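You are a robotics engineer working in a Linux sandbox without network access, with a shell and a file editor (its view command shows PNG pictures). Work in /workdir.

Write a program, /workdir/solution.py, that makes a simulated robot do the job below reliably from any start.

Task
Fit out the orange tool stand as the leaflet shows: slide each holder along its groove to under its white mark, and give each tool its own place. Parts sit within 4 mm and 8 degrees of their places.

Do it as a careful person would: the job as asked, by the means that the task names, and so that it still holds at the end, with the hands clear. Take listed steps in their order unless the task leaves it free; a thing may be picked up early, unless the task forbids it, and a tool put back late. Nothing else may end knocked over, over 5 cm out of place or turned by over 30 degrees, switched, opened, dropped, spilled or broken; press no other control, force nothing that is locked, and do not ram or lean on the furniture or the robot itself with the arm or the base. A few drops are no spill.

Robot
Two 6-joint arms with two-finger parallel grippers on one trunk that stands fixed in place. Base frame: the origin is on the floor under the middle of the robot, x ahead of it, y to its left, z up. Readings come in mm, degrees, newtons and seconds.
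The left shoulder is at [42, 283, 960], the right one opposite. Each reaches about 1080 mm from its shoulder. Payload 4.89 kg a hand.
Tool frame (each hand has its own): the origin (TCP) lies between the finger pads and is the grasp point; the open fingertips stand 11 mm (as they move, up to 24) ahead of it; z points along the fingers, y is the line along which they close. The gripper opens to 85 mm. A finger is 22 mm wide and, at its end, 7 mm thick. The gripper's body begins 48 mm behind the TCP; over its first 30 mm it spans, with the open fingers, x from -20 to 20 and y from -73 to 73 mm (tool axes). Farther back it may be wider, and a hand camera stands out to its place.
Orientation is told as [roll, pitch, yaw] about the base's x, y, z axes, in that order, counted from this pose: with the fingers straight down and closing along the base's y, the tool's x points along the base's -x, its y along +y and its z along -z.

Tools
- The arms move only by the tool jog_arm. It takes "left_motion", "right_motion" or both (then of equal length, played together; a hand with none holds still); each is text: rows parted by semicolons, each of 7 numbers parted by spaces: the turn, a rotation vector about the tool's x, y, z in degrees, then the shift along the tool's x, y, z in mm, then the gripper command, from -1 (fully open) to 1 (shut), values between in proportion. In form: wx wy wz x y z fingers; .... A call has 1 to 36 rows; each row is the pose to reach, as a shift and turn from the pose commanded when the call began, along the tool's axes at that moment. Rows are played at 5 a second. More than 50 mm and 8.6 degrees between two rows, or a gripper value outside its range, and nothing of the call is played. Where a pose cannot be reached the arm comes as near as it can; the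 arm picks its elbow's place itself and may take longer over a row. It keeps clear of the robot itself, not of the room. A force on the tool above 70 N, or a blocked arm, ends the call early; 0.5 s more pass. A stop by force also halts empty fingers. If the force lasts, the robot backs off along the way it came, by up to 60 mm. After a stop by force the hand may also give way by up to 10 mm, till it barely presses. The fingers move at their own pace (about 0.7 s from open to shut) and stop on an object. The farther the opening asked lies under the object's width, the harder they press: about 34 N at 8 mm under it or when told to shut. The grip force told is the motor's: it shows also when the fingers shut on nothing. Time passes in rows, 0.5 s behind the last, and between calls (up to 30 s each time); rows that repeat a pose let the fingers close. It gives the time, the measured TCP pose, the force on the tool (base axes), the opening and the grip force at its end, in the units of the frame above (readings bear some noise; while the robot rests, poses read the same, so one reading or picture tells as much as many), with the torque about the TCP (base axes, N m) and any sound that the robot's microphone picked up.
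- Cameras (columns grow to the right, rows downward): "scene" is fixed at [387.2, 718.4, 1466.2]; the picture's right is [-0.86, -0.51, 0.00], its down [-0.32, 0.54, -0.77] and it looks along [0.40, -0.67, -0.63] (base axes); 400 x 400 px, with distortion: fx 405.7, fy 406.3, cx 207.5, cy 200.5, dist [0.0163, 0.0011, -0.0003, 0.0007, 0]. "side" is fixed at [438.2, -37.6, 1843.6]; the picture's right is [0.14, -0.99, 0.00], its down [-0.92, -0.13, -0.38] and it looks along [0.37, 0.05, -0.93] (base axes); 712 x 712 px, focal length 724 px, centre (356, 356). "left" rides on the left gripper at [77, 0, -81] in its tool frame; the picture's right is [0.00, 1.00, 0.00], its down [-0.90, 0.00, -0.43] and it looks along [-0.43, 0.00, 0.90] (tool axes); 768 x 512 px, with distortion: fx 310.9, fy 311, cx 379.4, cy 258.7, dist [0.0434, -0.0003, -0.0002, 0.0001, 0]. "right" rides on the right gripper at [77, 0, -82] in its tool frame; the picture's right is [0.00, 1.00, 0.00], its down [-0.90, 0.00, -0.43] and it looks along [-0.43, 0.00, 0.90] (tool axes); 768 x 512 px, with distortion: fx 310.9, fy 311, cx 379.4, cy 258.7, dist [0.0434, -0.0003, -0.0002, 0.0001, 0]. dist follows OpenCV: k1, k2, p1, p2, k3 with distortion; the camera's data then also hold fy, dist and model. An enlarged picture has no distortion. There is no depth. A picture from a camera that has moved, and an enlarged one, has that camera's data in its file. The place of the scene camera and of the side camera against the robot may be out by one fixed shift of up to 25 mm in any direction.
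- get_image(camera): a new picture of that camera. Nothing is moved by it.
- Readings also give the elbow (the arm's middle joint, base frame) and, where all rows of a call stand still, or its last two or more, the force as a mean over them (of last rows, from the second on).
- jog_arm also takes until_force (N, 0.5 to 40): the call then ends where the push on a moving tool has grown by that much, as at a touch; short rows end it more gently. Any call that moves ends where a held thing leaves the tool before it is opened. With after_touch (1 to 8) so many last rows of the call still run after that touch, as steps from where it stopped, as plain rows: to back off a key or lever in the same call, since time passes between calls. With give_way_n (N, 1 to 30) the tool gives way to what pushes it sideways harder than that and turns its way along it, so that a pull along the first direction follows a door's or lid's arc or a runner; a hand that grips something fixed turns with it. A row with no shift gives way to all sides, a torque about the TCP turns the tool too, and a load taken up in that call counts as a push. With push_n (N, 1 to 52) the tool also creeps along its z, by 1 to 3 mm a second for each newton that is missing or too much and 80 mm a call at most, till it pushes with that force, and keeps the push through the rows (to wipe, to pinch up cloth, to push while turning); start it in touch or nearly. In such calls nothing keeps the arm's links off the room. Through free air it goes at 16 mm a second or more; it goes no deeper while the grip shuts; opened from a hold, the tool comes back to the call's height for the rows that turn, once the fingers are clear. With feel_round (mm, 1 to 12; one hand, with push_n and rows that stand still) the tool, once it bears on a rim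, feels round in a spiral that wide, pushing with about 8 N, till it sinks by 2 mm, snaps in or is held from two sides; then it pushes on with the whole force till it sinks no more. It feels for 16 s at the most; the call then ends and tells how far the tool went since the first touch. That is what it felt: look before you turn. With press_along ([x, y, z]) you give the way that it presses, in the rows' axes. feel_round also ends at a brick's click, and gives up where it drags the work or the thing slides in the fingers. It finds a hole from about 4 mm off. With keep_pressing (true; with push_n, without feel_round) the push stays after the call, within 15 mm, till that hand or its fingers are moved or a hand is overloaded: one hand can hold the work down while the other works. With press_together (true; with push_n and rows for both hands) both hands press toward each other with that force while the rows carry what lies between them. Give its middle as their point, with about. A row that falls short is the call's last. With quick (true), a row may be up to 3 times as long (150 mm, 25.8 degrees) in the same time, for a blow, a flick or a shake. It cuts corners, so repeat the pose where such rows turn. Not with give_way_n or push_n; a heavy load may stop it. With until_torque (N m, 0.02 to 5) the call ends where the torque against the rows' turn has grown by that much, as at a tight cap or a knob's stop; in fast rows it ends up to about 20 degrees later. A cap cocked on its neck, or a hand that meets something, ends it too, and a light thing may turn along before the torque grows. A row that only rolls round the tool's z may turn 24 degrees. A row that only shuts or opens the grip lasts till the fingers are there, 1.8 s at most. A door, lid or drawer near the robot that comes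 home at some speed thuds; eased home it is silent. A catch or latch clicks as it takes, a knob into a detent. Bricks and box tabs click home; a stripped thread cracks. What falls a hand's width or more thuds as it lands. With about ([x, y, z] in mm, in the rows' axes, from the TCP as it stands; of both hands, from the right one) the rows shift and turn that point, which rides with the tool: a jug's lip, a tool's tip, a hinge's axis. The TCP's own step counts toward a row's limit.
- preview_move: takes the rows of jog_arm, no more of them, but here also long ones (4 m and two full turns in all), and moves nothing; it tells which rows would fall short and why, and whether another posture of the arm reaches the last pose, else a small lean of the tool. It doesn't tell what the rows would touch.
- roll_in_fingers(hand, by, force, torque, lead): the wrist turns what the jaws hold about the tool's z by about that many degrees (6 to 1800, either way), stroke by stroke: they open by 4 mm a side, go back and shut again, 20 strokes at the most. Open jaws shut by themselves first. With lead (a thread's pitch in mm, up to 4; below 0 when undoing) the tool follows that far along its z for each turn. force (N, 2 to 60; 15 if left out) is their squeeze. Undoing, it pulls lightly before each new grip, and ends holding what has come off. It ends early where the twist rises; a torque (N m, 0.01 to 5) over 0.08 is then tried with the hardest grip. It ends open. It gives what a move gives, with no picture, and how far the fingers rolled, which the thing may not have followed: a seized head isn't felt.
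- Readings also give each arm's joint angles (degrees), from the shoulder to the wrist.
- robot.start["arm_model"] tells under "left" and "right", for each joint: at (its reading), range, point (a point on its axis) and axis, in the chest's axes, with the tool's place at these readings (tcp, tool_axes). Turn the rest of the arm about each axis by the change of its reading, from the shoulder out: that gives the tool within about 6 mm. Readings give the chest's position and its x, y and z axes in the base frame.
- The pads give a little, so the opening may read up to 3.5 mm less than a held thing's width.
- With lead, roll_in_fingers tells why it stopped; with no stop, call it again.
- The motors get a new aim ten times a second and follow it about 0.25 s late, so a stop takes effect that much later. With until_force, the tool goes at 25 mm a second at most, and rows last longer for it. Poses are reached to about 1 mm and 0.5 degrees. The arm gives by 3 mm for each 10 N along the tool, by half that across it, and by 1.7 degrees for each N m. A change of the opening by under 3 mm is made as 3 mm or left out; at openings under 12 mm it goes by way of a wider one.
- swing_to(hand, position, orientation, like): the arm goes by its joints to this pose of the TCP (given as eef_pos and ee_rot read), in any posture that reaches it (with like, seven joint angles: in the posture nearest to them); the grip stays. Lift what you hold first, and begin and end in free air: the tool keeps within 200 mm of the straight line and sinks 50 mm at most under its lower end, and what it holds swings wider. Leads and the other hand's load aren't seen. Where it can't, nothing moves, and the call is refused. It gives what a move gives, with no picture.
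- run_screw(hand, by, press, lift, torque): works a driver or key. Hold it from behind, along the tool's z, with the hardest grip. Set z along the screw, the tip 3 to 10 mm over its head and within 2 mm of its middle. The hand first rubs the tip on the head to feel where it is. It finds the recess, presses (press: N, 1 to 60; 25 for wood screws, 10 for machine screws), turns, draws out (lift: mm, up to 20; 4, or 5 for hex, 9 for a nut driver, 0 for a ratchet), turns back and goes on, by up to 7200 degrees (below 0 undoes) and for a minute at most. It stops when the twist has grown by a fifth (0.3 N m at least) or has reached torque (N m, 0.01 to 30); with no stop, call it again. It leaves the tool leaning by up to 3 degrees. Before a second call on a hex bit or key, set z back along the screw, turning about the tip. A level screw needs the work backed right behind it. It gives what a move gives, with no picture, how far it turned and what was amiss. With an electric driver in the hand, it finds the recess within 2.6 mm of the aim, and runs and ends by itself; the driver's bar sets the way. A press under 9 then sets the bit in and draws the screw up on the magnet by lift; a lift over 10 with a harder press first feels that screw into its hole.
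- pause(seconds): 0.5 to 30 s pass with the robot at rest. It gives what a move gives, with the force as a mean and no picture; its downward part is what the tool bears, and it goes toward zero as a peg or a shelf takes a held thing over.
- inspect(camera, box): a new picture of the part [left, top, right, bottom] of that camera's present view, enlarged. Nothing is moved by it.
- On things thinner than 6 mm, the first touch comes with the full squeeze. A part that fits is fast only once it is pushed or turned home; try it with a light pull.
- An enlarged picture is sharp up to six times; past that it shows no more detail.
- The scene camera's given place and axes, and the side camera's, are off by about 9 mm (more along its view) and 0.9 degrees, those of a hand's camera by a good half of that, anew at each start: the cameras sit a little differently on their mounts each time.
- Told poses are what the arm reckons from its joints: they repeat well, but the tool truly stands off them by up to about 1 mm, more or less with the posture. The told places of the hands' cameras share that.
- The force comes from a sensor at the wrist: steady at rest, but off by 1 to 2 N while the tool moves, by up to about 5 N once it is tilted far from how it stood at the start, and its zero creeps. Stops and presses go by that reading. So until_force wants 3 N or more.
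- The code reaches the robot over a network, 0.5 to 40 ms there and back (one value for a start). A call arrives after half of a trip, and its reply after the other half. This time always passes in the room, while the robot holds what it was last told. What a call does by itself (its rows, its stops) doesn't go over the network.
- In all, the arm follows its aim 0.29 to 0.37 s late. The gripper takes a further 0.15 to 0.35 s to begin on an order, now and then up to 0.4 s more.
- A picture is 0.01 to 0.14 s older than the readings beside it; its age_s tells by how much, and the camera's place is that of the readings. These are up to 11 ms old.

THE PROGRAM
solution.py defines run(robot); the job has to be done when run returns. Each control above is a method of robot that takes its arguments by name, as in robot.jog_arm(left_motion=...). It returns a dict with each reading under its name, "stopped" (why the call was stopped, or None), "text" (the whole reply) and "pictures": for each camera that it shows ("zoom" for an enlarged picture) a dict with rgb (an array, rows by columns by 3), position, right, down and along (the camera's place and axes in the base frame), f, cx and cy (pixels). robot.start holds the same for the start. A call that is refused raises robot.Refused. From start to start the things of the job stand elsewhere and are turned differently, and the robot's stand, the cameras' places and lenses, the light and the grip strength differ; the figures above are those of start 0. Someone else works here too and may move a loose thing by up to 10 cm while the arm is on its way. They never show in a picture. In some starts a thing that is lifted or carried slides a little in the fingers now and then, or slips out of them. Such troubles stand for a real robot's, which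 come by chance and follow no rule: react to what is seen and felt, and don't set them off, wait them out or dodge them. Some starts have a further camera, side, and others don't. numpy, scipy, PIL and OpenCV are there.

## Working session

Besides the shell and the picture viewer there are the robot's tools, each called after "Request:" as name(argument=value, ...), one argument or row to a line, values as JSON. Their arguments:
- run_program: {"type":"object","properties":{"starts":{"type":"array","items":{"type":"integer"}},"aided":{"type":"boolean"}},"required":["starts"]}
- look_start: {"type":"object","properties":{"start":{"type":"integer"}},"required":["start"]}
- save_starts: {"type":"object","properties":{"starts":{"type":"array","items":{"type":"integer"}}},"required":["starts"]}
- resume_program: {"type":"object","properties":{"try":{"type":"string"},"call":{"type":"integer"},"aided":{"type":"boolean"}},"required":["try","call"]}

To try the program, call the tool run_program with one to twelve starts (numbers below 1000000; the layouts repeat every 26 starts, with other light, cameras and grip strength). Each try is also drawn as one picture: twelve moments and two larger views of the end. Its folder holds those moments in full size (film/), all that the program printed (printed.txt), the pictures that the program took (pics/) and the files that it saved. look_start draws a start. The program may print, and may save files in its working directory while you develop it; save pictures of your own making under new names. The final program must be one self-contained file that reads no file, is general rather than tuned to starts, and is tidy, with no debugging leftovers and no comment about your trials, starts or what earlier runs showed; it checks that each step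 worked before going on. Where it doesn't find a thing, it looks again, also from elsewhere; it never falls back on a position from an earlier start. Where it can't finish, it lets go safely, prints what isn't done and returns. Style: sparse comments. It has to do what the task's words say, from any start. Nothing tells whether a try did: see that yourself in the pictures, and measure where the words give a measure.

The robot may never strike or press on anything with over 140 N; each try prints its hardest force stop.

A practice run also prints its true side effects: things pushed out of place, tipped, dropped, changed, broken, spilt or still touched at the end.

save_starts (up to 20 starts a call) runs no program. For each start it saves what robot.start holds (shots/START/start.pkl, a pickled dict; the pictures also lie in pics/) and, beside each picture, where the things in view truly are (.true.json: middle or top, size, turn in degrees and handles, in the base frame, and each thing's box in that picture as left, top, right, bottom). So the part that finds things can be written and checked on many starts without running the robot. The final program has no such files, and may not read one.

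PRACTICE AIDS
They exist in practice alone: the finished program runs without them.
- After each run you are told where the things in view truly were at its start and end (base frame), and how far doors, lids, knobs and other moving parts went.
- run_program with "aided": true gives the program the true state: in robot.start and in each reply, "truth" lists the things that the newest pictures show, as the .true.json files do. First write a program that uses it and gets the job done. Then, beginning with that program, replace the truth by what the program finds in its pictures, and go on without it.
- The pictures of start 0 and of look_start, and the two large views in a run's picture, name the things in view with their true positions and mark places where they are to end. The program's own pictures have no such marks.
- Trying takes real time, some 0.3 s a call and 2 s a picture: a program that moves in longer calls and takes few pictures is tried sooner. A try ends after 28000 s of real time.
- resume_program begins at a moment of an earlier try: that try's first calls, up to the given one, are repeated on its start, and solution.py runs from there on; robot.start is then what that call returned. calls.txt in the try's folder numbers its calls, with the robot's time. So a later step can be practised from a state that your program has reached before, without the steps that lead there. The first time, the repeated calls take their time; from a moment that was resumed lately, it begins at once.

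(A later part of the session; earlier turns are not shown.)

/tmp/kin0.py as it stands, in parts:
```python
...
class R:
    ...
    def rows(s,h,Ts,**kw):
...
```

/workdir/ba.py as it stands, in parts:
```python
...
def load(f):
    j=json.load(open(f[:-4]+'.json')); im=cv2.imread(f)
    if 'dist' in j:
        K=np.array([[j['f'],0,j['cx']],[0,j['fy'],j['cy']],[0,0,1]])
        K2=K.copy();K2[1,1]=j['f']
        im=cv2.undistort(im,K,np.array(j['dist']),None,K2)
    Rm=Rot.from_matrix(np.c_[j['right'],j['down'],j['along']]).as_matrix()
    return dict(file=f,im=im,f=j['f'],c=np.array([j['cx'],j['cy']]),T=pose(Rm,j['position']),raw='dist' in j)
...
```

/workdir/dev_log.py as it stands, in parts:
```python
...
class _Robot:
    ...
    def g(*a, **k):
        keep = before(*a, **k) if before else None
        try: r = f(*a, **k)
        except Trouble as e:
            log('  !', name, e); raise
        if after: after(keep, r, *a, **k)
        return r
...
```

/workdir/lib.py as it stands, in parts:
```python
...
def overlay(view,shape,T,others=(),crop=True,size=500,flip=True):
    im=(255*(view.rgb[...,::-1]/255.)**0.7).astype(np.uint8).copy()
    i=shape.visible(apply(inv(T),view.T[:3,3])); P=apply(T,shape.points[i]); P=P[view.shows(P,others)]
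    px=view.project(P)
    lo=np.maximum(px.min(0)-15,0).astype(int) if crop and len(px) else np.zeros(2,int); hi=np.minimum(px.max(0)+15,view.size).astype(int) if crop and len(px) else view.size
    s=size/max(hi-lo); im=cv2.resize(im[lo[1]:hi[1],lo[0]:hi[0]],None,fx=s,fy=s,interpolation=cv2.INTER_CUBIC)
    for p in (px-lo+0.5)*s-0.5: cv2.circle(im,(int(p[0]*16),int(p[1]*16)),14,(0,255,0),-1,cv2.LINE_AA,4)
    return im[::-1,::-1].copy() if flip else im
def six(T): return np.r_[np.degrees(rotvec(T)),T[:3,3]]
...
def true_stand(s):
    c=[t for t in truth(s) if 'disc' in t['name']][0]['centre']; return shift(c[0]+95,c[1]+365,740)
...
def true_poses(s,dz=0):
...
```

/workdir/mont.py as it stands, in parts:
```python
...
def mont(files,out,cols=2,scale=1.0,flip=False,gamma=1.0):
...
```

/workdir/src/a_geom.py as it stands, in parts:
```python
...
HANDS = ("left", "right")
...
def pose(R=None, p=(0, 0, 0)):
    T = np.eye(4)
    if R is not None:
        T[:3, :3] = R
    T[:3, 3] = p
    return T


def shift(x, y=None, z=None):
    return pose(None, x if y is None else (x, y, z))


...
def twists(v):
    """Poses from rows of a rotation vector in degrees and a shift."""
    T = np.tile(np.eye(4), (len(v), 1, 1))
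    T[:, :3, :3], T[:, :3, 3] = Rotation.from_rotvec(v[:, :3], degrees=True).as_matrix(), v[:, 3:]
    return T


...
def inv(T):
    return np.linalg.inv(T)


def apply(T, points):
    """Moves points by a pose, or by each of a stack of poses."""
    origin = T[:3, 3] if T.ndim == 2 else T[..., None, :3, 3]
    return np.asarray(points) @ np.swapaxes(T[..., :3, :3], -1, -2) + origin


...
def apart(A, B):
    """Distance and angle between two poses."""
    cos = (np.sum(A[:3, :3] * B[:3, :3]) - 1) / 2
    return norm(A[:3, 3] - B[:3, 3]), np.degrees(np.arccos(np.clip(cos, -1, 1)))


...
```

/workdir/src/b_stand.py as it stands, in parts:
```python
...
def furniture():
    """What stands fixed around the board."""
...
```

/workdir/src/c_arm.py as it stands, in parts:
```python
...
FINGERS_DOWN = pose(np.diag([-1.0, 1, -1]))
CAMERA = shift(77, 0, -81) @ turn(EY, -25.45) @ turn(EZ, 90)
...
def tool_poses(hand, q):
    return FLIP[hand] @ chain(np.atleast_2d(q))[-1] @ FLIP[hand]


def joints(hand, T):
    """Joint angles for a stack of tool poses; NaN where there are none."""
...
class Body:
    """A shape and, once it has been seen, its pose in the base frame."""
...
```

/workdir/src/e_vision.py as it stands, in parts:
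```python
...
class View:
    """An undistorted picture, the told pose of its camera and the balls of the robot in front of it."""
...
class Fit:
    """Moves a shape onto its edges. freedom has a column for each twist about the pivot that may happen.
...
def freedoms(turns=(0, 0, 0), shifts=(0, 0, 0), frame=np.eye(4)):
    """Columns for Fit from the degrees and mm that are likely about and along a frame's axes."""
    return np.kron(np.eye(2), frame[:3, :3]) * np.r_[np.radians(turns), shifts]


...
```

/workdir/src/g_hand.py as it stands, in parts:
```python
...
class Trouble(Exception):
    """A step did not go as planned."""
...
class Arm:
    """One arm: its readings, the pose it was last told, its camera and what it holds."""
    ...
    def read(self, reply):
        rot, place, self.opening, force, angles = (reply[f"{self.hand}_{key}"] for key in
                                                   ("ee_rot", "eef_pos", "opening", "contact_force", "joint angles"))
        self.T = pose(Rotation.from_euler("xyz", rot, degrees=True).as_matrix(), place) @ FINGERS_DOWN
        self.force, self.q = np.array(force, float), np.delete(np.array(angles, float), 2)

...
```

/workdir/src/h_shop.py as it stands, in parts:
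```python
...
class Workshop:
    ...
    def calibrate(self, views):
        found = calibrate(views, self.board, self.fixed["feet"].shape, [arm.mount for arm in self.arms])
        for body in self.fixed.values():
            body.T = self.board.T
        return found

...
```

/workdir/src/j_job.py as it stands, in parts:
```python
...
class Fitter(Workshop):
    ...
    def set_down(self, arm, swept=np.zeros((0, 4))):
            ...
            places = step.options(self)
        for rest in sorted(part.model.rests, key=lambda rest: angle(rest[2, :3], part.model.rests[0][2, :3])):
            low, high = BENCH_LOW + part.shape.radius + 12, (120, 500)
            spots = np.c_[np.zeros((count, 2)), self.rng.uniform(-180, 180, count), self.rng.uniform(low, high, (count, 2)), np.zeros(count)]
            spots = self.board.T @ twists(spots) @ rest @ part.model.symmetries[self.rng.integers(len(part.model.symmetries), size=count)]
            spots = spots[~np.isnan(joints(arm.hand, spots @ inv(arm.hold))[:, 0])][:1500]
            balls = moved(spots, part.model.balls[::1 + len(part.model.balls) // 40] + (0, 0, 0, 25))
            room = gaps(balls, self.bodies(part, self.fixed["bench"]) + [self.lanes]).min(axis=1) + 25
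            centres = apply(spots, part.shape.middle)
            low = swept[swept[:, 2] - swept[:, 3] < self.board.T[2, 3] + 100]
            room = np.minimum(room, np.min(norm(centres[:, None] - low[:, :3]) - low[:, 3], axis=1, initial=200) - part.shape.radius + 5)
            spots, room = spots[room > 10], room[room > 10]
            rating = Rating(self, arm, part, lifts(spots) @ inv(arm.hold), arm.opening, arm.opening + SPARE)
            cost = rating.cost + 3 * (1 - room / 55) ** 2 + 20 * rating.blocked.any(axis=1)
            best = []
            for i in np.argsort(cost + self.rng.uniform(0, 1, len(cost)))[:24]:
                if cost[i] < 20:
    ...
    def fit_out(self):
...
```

Request:
run_program(
  starts=[0],
)

```text
start 0: the program crashed; ended at 96 s after 37 calls; force stops 0; side effects: ts cork is still touched; picture: runs/012_start0/film.png
truly, at the start (base frame, mm): beech tool rack middle [761.0, 350.0, 766.0], turned -112.0 degrees; walnut centre rack middle [638.0, 399.0, 766.0], turned 64.0 degrees; slatwall peg middle [663.0, 14.0, 763.0], turned -104.0 degrees; slatwall peg middle [796.0, -136.0, 763.0], turned -85.0 degrees; black slatwall pocket middle [702.0, -225.0, 766.0], turned -130.0 degrees; red bradawl middle [812.0, -36.0, 751.0], turned -111.0 degrees; green scriber middle [733.0, 207.0, 751.0], turned -90.0 degrees; blue file middle [739.0, 140.0, 751.0], turned -95.0 degrees; silver cone centre middle [685.0, 251.0, 780.0], turned 176.0 degrees; black cup centre middle [904.0, 299.0, 779.0], turned 125.0 degrees; gold ring centre middle [770.0, 451.0, 777.0], turned 123.0 degrees; small sanding disc middle [783.0, -365.0, 795.0], turned -90.0 degrees; yellow tape roll middle [656.0, -357.0, 752.0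], turned 137.0 degrees; small cork block middle [842.0, -244.0, 754.0], turned 3.0 degrees
truly, at the end (base frame, mm): beech tool rack middle [761.0, 350.0, 766.0], turned -112.0 degrees; walnut centre rack middle [638.0, 399.0, 766.0], turned 64.0 degrees; slatwall peg middle [663.0, 14.0, 763.0], turned -104.0 degrees; slatwall peg middle [796.0, -136.0, 763.0], turned -85.0 degrees; black slatwall pocket middle [702.0, -225.0, 766.0], turned -130.0 degrees; red bradawl middle [812.0, -36.0, 751.0], turned -111.0 degrees; green scriber middle [733.0, 207.0, 751.0], turned -90.0 degrees; blue file middle [739.0, 140.0, 751.0], turned -95.0 degrees; silver cone centre middle [685.0, 251.0, 780.0], turned 176.0 degrees; black cup centre middle [904.0, 299.0, 779.0], turned 125.0 degrees; gold ring centre middle [770.0, 451.0, 777.0], turned 123.0 degrees; small sanding disc middle [783.0, -365.0, 795.0], turned -90.0 degrees; yellow tape roll middle [656.0, -357.0, 752.0], turned 137.0 degrees; small cork block middle [843.0, -261.0, 831.0], turned 3.0 degrees; leaflet middle [1176.0, -21.0, 1003.0], turned -90.0 degrees
Traceback (most recent call last):
  File "solution.py", line 1856, in run
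    try: _run(_Robot(robot))
         ~~~~^^^^^^^^^^^^^^^
  File "solution.py", line 1799, in run
    Fitter(robot).fit_out()
    ~~~~~~~~~~~~~~~~~~~~~^^
  File "solution.py", line 1789, in fit_out
    self.do(step)
    ~~~~~~~^^^^^^
  File "solution.py", line 1864, in _do
    if self.steps.index(step) < 3: _fo(self, step)
                                   ~~~^^^^^^^^^^^^
  File "solution.py", line 1823, in g
    try: r = f(*a, **k)
             ~^^^^^^^^^
  File "solution.py", line 1764, in do
    arm = self.fetch(step)
  File "solution.py", line 1682, in fetch
    self.move_aside(pick.blockers[0], pick.swept)
    ~~~~~~~~~~~~~~~^^^^^^^^^^^^^^^^^^^^^^^^^^^^^^
  File "solution.py", line 1661, in move_aside
    self.set_down(pick.arm, swept)
    ~~~~~~~~~~~~~^^^^^^^^^^^^^^^^^
  File "solution.py", line 1823, in g
    try: r = f(*a, **k)
             ~^^^^^^^^^
  File "solution.py", line 1632, in set_down
    room = np.minimum(room, np.min(norm(centres[:, None] - low[:, :3]) - low[:, 3], axis=1, initial=200) - part.shape.radius + 5)
                                        ~~~~~~~~~~~~~~~~~^~~~~~~~~~~~
ValueError: operands could not be broadcast together with shapes (1368,1,1368,3) (4337,3)
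```

```bash
cd /workdir && wc -l src/*.py dev_log.py | tail -12; cat runs/012_start0/log.txt | tail -42 | cut -c1-200 | head -38; sed -i 's/centres = apply(spots, part.shape.middle)/centres = apply(spots, [part.shape.middle])/; s/norm(centres\[:, None\] - low\[:, :3\])/norm(centres - low[:, :3])/' src/j_job.py
cat > mock.py <<'E'
exec(open('/workdir/lib.py').read())
class Mock:
    def __init__(self):
        self.start=pickle.load(open('/workdir/shots/0/start.pkl','rb')); self.r={k:v for k,v in self.start.items() if k!='pictures'}; self.width={h:0 for h in HANDS}; self.rows=0; self.calls=0; self.bad=[]
        self.T={h:pose(Rotation.from_euler('xyz',self.r[h+'_ee_rot'],degrees=True).as_matrix(),self.r[h+'_eef_pos'])@FINGERS_DOWN for h in HANDS}
    def jog_arm(self,**k):
        h='left' if 'left_motion' in k else 'right'; rows=np.array([list(map(float,r.split())) for r in k[h+'_motion'].split(';')]); self.rows+=len(rows)+2.5; self.calls+=1
        P=self.T[h]@twists(rows[:,:6]); prev=self.T[h]
        for T in P:
            d,a=apart(prev,T); prev=T
            if d>50 or a>8.6: raise RuntimeError(f'row too long {d} {a}')
        q=joints(h,P)
        if np.isnan(q).any(): self.bad.append('unreachable')
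        T=self.T[h]=P[-1]; r=self.r
        r[h+'_eef_pos']=T[:3,3]; r[h+'_ee_rot']=Rotation.from_matrix((T@inv(FINGERS_DOWN))[:3,:3]).as_euler('xyz',degrees=True)
        if not np.isnan(q[-1,0]): r[h+'_joint angles']=np.insert(q[-1],2,0)
        o=42.5*(1-rows[-1,6]); r[h+'_opening']=max(o,self.width[h]-1.5); r['stopped']=None
        return r
def layout(s):
    P={}; pegs=['inner peg','outer peg']
    for n,T in true_poses(s):
        if n=='peg':
            if any(apart(P[k],T)[0]<5 for k in P if 'peg' in k): continue
            n=pegs.pop(0)
        P[n]=T
    return true_stand(s),P
class Sim(Fitter):
    def survey(self):
        for b in self.fixed.values(): b.T=self.B
        for n,p in self.parts.items(): p.T=self.P.get(n)
    def confirm(self,*a): pass
    def sight_load(self,arm,v): arm.load.T=arm.T@arm.hold
    def sight(self,v,b,near): return b.T
    def check(self,*a): pass
    def seek(self,p): raise Trouble(f'no {p.name}')
    def take(self,p):
        self.robot.width[p.arm.hand]=p.width; self.out.append(f'{p.part.name.split()[0]}:{p.arm.hand[0]}{p.cost:.0f}'); super().take(p)
    def let_go(self,arm): self.robot.width[arm.hand]=0; super().let_go(arm)
    def set_down(self,arm,*a):
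        p=arm.load; super().set_down(arm,*a); self.out.append(f'>{apply(inv(self.B),p.middle)[:2].astype(int)}')
    def push(self,*a):
        arm=super().push(*a); self.out.append('push'+arm.hand[0]); return arm
Arm.look=lambda *a,**k: None
def simulate(B,P,tag):
    global print
    r=Mock(); w=Sim(r); w.robot=r; w.B,w.P,w.out=B,P,[]; t=time.time(); _p=print
    print=lambda *a: w.out.append('!!'+str(a[0]))
    try: w.fit_out()
    finally:
        print=_p; print(tag,f'{time.time()-t:.0f}s sim{r.rows/5:.0f} calls{r.calls}',' '.join(w.out),set(r.bad) or '', 'LEFT',[n for n,p in w.parts.items() if not p.placed],flush=True)
    return w
if __name__=='__main__':
    for s in map(int,sys.argv[1:]): simulate(*layout(s),s)
E
export OMP_NUM_THREADS=1 OPENBLAS_NUM_THREADS=1; python3 mock.py 0 & python3 mock.py 3; wait
```

```text
  222 src/a_geom.py
   45 src/b_stand.py
  139 src/c_arm.py
  178 src/d_parts.py
  203 src/e_vision.py
  114 src/f_search.py
  166 src/g_hand.py
  204 src/h_shop.py
  136 src/i_plan.py
  392 src/j_job.py
   58 dev_log.py
 1857 total
[27 t53 c31]  take cork block right cost 0.6 w 50 z [-0.01  0.26 -0.97] x [ 0.04 -0.96 -0.26]
[29 t85 c31]    look 13 r told-read 1.21
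[29 t85 c31]    find cork block 0.65
[29 t85 c31]   confirm cork block [ 0.36  0.57 -0.04 -0.89  0.42  0.95]
[33 t91 c31]    jog r 6 F [-0.1  0.6  0.3] op 64.0 None
[36 t96 c31]   held 50.2 [ 0.1  0.9 -0.7]
[36 t96 c31]  set_down
[37 t96 c31]    look 14 r told-read 1.08
[37 t96 c31]   hold [-0.59  1.69 -0.11 -3.43 -0.18 -0.64] 1 0.69 best 0.69/86
[37 t96 c31] Traceback (most recent call last):
  File "solution.py", line 1856, in run
    try: _run(_Robot(robot))
         ~~~~^^^^^^^^^^^^^^^
  File "solution.py", line 1799, in run
    Fitter(robot).fit_out()
    ~~~~~~~~~~~~~~~~~~~~~^^
  File "solution.py", line 1789, in fit_out
    self.do(step)
    ~~~~~~~^^^^^^
  File "solution.py", line 1864, in _do
    if self.steps.index(step) < 3: _fo(self, step)
                                   ~~~^^^^^^^^^^^^
  File "solution.py", line 1823, in g
    try: r = f(*a, **k)
             ~^^^^^^^^^
  File "solution.py", line 1764, in do
    arm = self.fetch(step)
  File "solution.py", line 1682, in fetch
    self.move_aside(pick.blockers[0], pick.swept)
    ~~~~~~~~~~~~~~~^^^^^^^^^^^^^^^^^^^^^^^^^^^^^^
  File "solution.py", line 1661, in move_aside
    self.set_down(pick.arm, swept)
    ~~~~~~~~~~~~~^^^^^^^^^^^^^^^^^
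  File "solution.py", line 1823, in g
    try: r = f(*a, **k)
             ~^^^^^^^^^
  File "solution.py", line 1632, in set_down
    room = np.minimum(room, np.min(norm(centres[:, None] - low[:, :3]) - low[:, 3], axis=1, initial=200) - part.shape.radius + 5)
3 19s sim488 calls239 pocket:r3 >[-214 -245] pocket:r5 cork:r3 walnut:l2 pushl gold:l2 black:l4 silver:l5 beech:l2 pushl blue:l1 green:l2 red:l2 inner:r4 outer:r4 tape:r2 disc:r2 pushr  LEFT []
0 45s sim578 calls288 cork:r1 >[ 114 -389] outer:l2 >[-211  -66] pocket:r4 cork:r1 !!there is no free way for the arm >[-225 -222] cork:r1 walnut:l2 pushl gold:l2 black:l4 silver:l5 beech:l1 >[-196  371] beech:l2 pushl blue:l2 green:l3 red:l3 !!there is no free way for the arm >[-177  339] red:l2 inner:r4 outer:r3 tape:r2 disc:r2 pushr  LEFT []
```

```bash
cd /workdir && cat >> lib.py <<'E'
def shot(run,n):
    v=pickle.load(open(glob.glob(f'/workdir/runs/{run}*/v{n:03d}.pkl')[0],'rb')); T=v['told']
    v['view']=View(dict(rgb=cv2.imdecode(v['png'],1),f=v['f'],cx=v['c'][0],cy=v['c'][1],right=T[:3,0],down=T[:3,1],along=T[:3,2],position=T[:3,3]),v['mount'],v['balls'])
    return v
E
python3 -c "
exec(open('/workdir/lib.py').read())
for n in range(1,15):
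    v=shot('012',n); print(n,v['hand'],six(inv(CAMERA)@inv(v['T'])@v['told']),(inv(v['T'])@v['told'])[:3,3],v['T'][:3,3])
for s in (0,1,2,3):
    st=pickle.load(open(f'shots/{s}/start.pkl','rb'))
    for h in HANDS:
        T=pose(Rotation.from_euler('xyz',st[h+'_ee_rot'],degrees=True).as_matrix(),st[h+'_eef_pos'])@FINGERS_DOWN
        p=st['pictures'][h]; print(s,h,apply(inv(T),p['position']),p['position'],st[h+'_ee_rot'])
a=shot('012',13);b=shot('012',14);sh=SHAPES['cork block']
Ta=a['parts']['cork block'][0]
f=Fit([a['view']],sh,Ta,freedoms((.5,.5,3),(3,3,.4)))
Tb=b['T']@b['hold']; g=Fit([b['view']],sh,Tb,freedoms((1.5,6,1.5),(4,.7,4),b['T']),(),(2.5,1,.5,.3))
print(apply(Ta,sh.middle),apply(f.T,sh.middle),Tb[:3,3],g.T[:3,3])
mont([overlay(a['view'],sh,f.T,size=600),overlay(b['view'],sh,Tb,size=600),overlay(b['view'],sh,g.T,size=600)],'/tmp/m.png',3)
"; head -32 runs/012_start0/log.txt | tail -18 | cut -c1-150
```

```text
1 left [ 0.   -0.   -0.04  0.36 -0.33 -0.6 ] [ 77.55   0.36 -81.4 ] [ 539.9  269.9 1150.1]
2 right [ 0.1  -0.08  0.01 -0.7  -0.27 -0.33] [ 77.38  -0.7  -81.18] [ 539.9 -270.5 1149.7]
3 left [-0.1   0.09 -0.    0.    1.11  0.07] [ 75.96   0.   -81.41] [679.1 327.1 956.8]
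4 left [-0.1   0.05  0.01 -0.41  1.45  0.03] [ 75.68  -0.41 -81.59] [919.8 381.5 941.1]
5 left [-0.    0.12  0.    0.8   0.82  0.34] [ 76.11   0.8  -81.05] [ 828.2  208.5 1023.6]
6 left [-0.    0.04 -0.03  1.18  0.06 -0.2 ] [ 77.03   1.18 -81.2 ] [807.  528.4 961.7]
7 left [-0.05  0.1  -0.01  0.22  1.29  0.13] [ 75.78   0.22 -81.44] [829.7 403.1 999.7]
8 right [ 0.04 -0.03 -0.01 -0.88  0.35  0.46] [ 76.49  -0.88 -80.73] [ 712.2 -251.   951.6]
9 right [ 0.04  0.04  0.08 -0.55 -0.68 -0.68] [ 77.91  -0.55 -81.32] [ 781.3 -348.6  952.4]
10 right [-0.16  0.08 -0.02  0.95 -0.59  0.42] [ 77.35   0.95 -80.37] [ 803.8 -178.3 1020.7]
11 right [-0.13  0.03  0.11  1.04 -0.63 -0.22] [ 77.66   1.04 -80.92] [ 922.3 -309.2  937.7]
12 right [-0.14  0.01 -0.09  0.69  0.04  0.77] [ 76.63   0.69 -80.32] [646.5 -33.4 992.7]
13 right [-0.    0.06  0.11 -0.02 -1.1  -0.49] [ 78.21  -0.02 -80.97] [ 842.3 -284.6  826.6]
14 right [ 0.01  0.1   0.07 -0.07 -0.97 -0.48] [ 78.08  -0.07 -81.02] [ 843.8 -284.4  844.9]
0 left [ 77.6   0.3 -81. ] [ 435.5  226.4 1275.1] [0.0, 0.0, 0.0]
0 right [ 76.76  -1.07 -80.63] [ 378.2 -135.2 1271.7] [0.0, -0.1, 0.1]
1 left [ 77.9    0.36 -81.2 ] [ 430.6  237.7 1237.4] [0.0, 0.0, -0.1]
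1 right [ 76.4   -0.96 -80.4 ] [ 505.2 -158.  1195.8] [0.1, 0.0, 0.0]
2 left [ 75.9    0.63 -80.9 ] [ 513.9  355.1 1183.3] [0.0, 0.0, 0.1]
2 right [ 77.8   0.3 -80.4] [ 454.  -176.6 1235. ] [0.0, 0.0, 0.0]
3 left [ 76.8    0.87 -80.9 ] [ 439.4  292.7 1218.8] [0.0, 0.0, -0.1]
3 right [ 77.8   -0.66 -80.5 ] [ 431.4 -233.9 1201.5] [0.1, 0.0, 0.0]
[ 841.39 -245.05  752.18] [ 841.79 -244.48  751.45] [ 842.8  -260.75  828.65] [ 842.6  -258.16  829.53]
[27 t53 c12]    find blue tool 0.57
[27 t53 c12]    find tape 0.61
[27 t53 c14]    find disc 0.51
[27 t53 c15]    find gold centre 0.44
[27 t53 c17]    find walnut rack 0.65
[27 t53 c19]    find pocket 0.60
[27 t53 c21]    find beech rack 0.68
[27 t53 c22]    find cork block 0.70
[27 t53 c23]    find black centre 0.69
[27 t53 c23]    find silver centre 0.44
[27 t53 c25]    find inner peg 0.59
[27 t53 c27]    find inner peg 0.53
[27 t53 c27] survey [ -0.    -0.     0.07 877.49  -0.43 739.26] [-0.36 -0.3   0.06  1.81  4.87  0.44] [-0.34  0.48  0.1  -2.12 -0.62  8.58] 
     red tool [810.64 -36.85 749.67]
     green tool [731.95 207.18 750.7 ]
     blue tool [737.66 139.39 749.44]
     tape [ 655.97 -358.19  751.67]
     disc [ 782.72 -365.93  793.64]
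```

View /tmp/m.png

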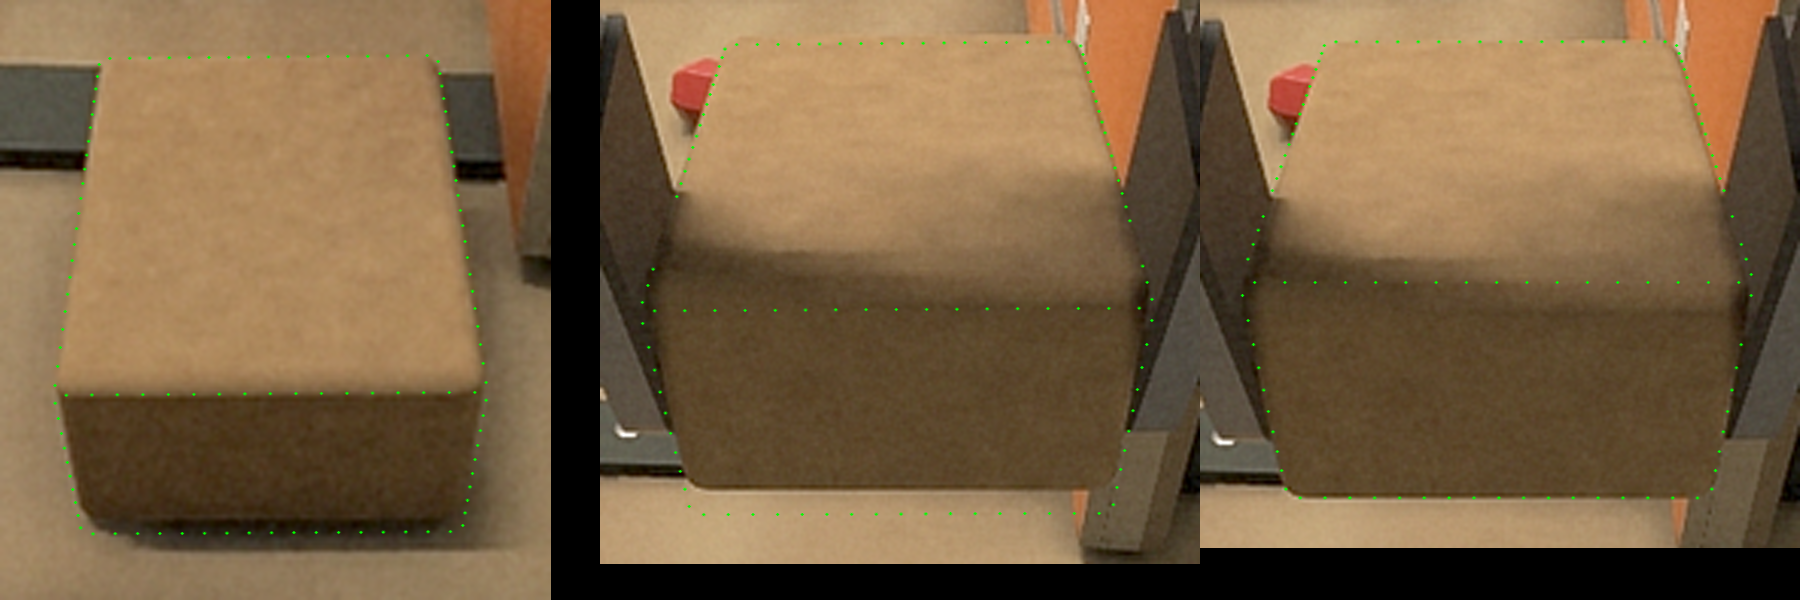

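```bash
cd /workdir && cat > t10.py <<'E'
exec(open('/workdir/lib.py').read())
S=[shot('012',n) for n in range(1,15)]
for v in S:
    d=v['told'][:3,3]-(v['T']@CAMERA)[:3,3]; fk=tool_poses(v['hand'],v['q'])[0]
    print(v['hand'][0],d,'fk-read',fk[:3,3]-v['T'][:3,3],v['q'])
B=S[-1]['board']; F=furniture()
for k in (0,1,-1,2):
    M={h:np.eye(4) for h in HANDS}; V=[]
    for v in S[:12]:
        w=copy.copy(v['view']); w.told=shift(-k*(v['told'][:3,3]-(v['T']@CAMERA)[:3,3]))@v['told']; w.mount=M[v['hand']]; V.append(w)
    M['left'][:]=S[6]['mount']; M['right'][:]=S[-1]['mount']
    b=Body('board',F['board'],B.copy()); calibrate(V,b,F['feet'],[M['left'],M['right']])
    r=[]
    for w in V:
        f=Fit([w],b.shape,b.T,freedoms((0.02,0.02,0.02),(3,3,3)),spreads=(2,1,.5))
        if f.seen>150: r.append(apply(f.T,b.shape.middle)-apply(b.T,b.shape.middle))
    print(k,six(b.T),six(M['left']),six(M['right']),len(r),np.sqrt(np.mean(np.square(r),0)))
E
python3 t10.py
```

```text
l [-0.59  0.49  0.01] fk-read [0.6  0.33 0.08] [ -2.3 -17.6 118.4 135.1  81.7 -11.8]
r [-0.27 -0.77 -0.07] fk-read [-0.26  0.7  -0.38] [ -2.  -17.5 118.2 134.6  82.2 -11.5]
l [-0.92  0.62  0.09] fk-read [ 0.57 -0.08  0.12] [ -7.9  15.4 106.3 135.7  79.7 138.9]
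l [-1.32  0.67  0.3 ] fk-read [-0.35  0.85  0.32] [-10.9  52.2  45.4 100.7  74.3 163. ]
l [-0.96  0.7  -0.15] fk-read [-0.39  0.23  0.3 ] [-0.5 43.  49.  88.1 69.7 99.8]
l [-0.71  0.9  -0.34] fk-read [-0.06  0.47  0.19] [-27.8  51.6  42.6  65.8  60.8  -0.3]
l [-0.98  0.8  -0.33] fk-read [-0.03  0.52 -0.01] [-19.7  32.1  78.8 119.1  54.4 114.3]
r [ 0.31 -0.95 -0.35] fk-read [0.07 0.21 0.38] [  1.2  26.5  85.8 113.1  84.9  13.9]
r [-0.1  -1.1   0.03] fk-read [-0.06  0.27  0.66] [-10.1  33.9  74.1 105.   74.9 -63.8]
r [ 0.04 -1.12 -0.41] fk-read [-0.07 -0.41  0.41] [  11.8   42.1   50.5   92.8  101.9 -149. ]
r [ 0.21 -1.16 -0.36] fk-read [ 0.47 -0.38  0.07] [  -5.8   53.9   42.8  100.3   74.9 -161.9]
r [-0.14 -0.93 -0.42] fk-read [ 0.33 -0.29  0.32] [  30.8   31.2   75.8  108.8  115.1 -156.5]
r [ 0.07 -1.16 -0.34] fk-read [-0.22  0.29 -0.61] [ -4.5  49.8  66.1 113.9  75.  -97.4]
r [ 0.12 -1.04 -0.27] fk-read [0.26 0.1  0.79] [ -4.7  48.7  65.2 112.1  74.3 -97.6]
0 [ -0.    -0.     0.07 877.48  -0.43 739.26] [-0.36 -0.3   0.06  1.81  4.87  0.44] [-0.34  0.47  0.1  -2.11 -0.61  8.58] 8 [0.5  1.5  2.25]
1 [ -0.    -0.     0.01 877.98  -0.07 739.7 ] [-0.41 -0.3   0.1   1.85  4.85  0.46] [-0.34  0.44  0.18 -1.98 -0.65  8.57] 8 [0.49 1.08 1.44]
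-1 [ -0.    -0.     0.09 877.25  -0.8  738.73] [-0.34 -0.31  0.04  1.78  4.89  0.45] [-0.33  0.48  0.06 -2.13 -0.62  8.63] 8 [0.81 2.03 2.22]
2 [  0.    -0.01  -0.06 878.43   0.08 740.15] [-0.45 -0.3   0.16  1.88  4.86  0.45] [-0.34  0.4   0.28 -1.8  -0.66  8.56] 8 [0.54 1.29 1.13]
```

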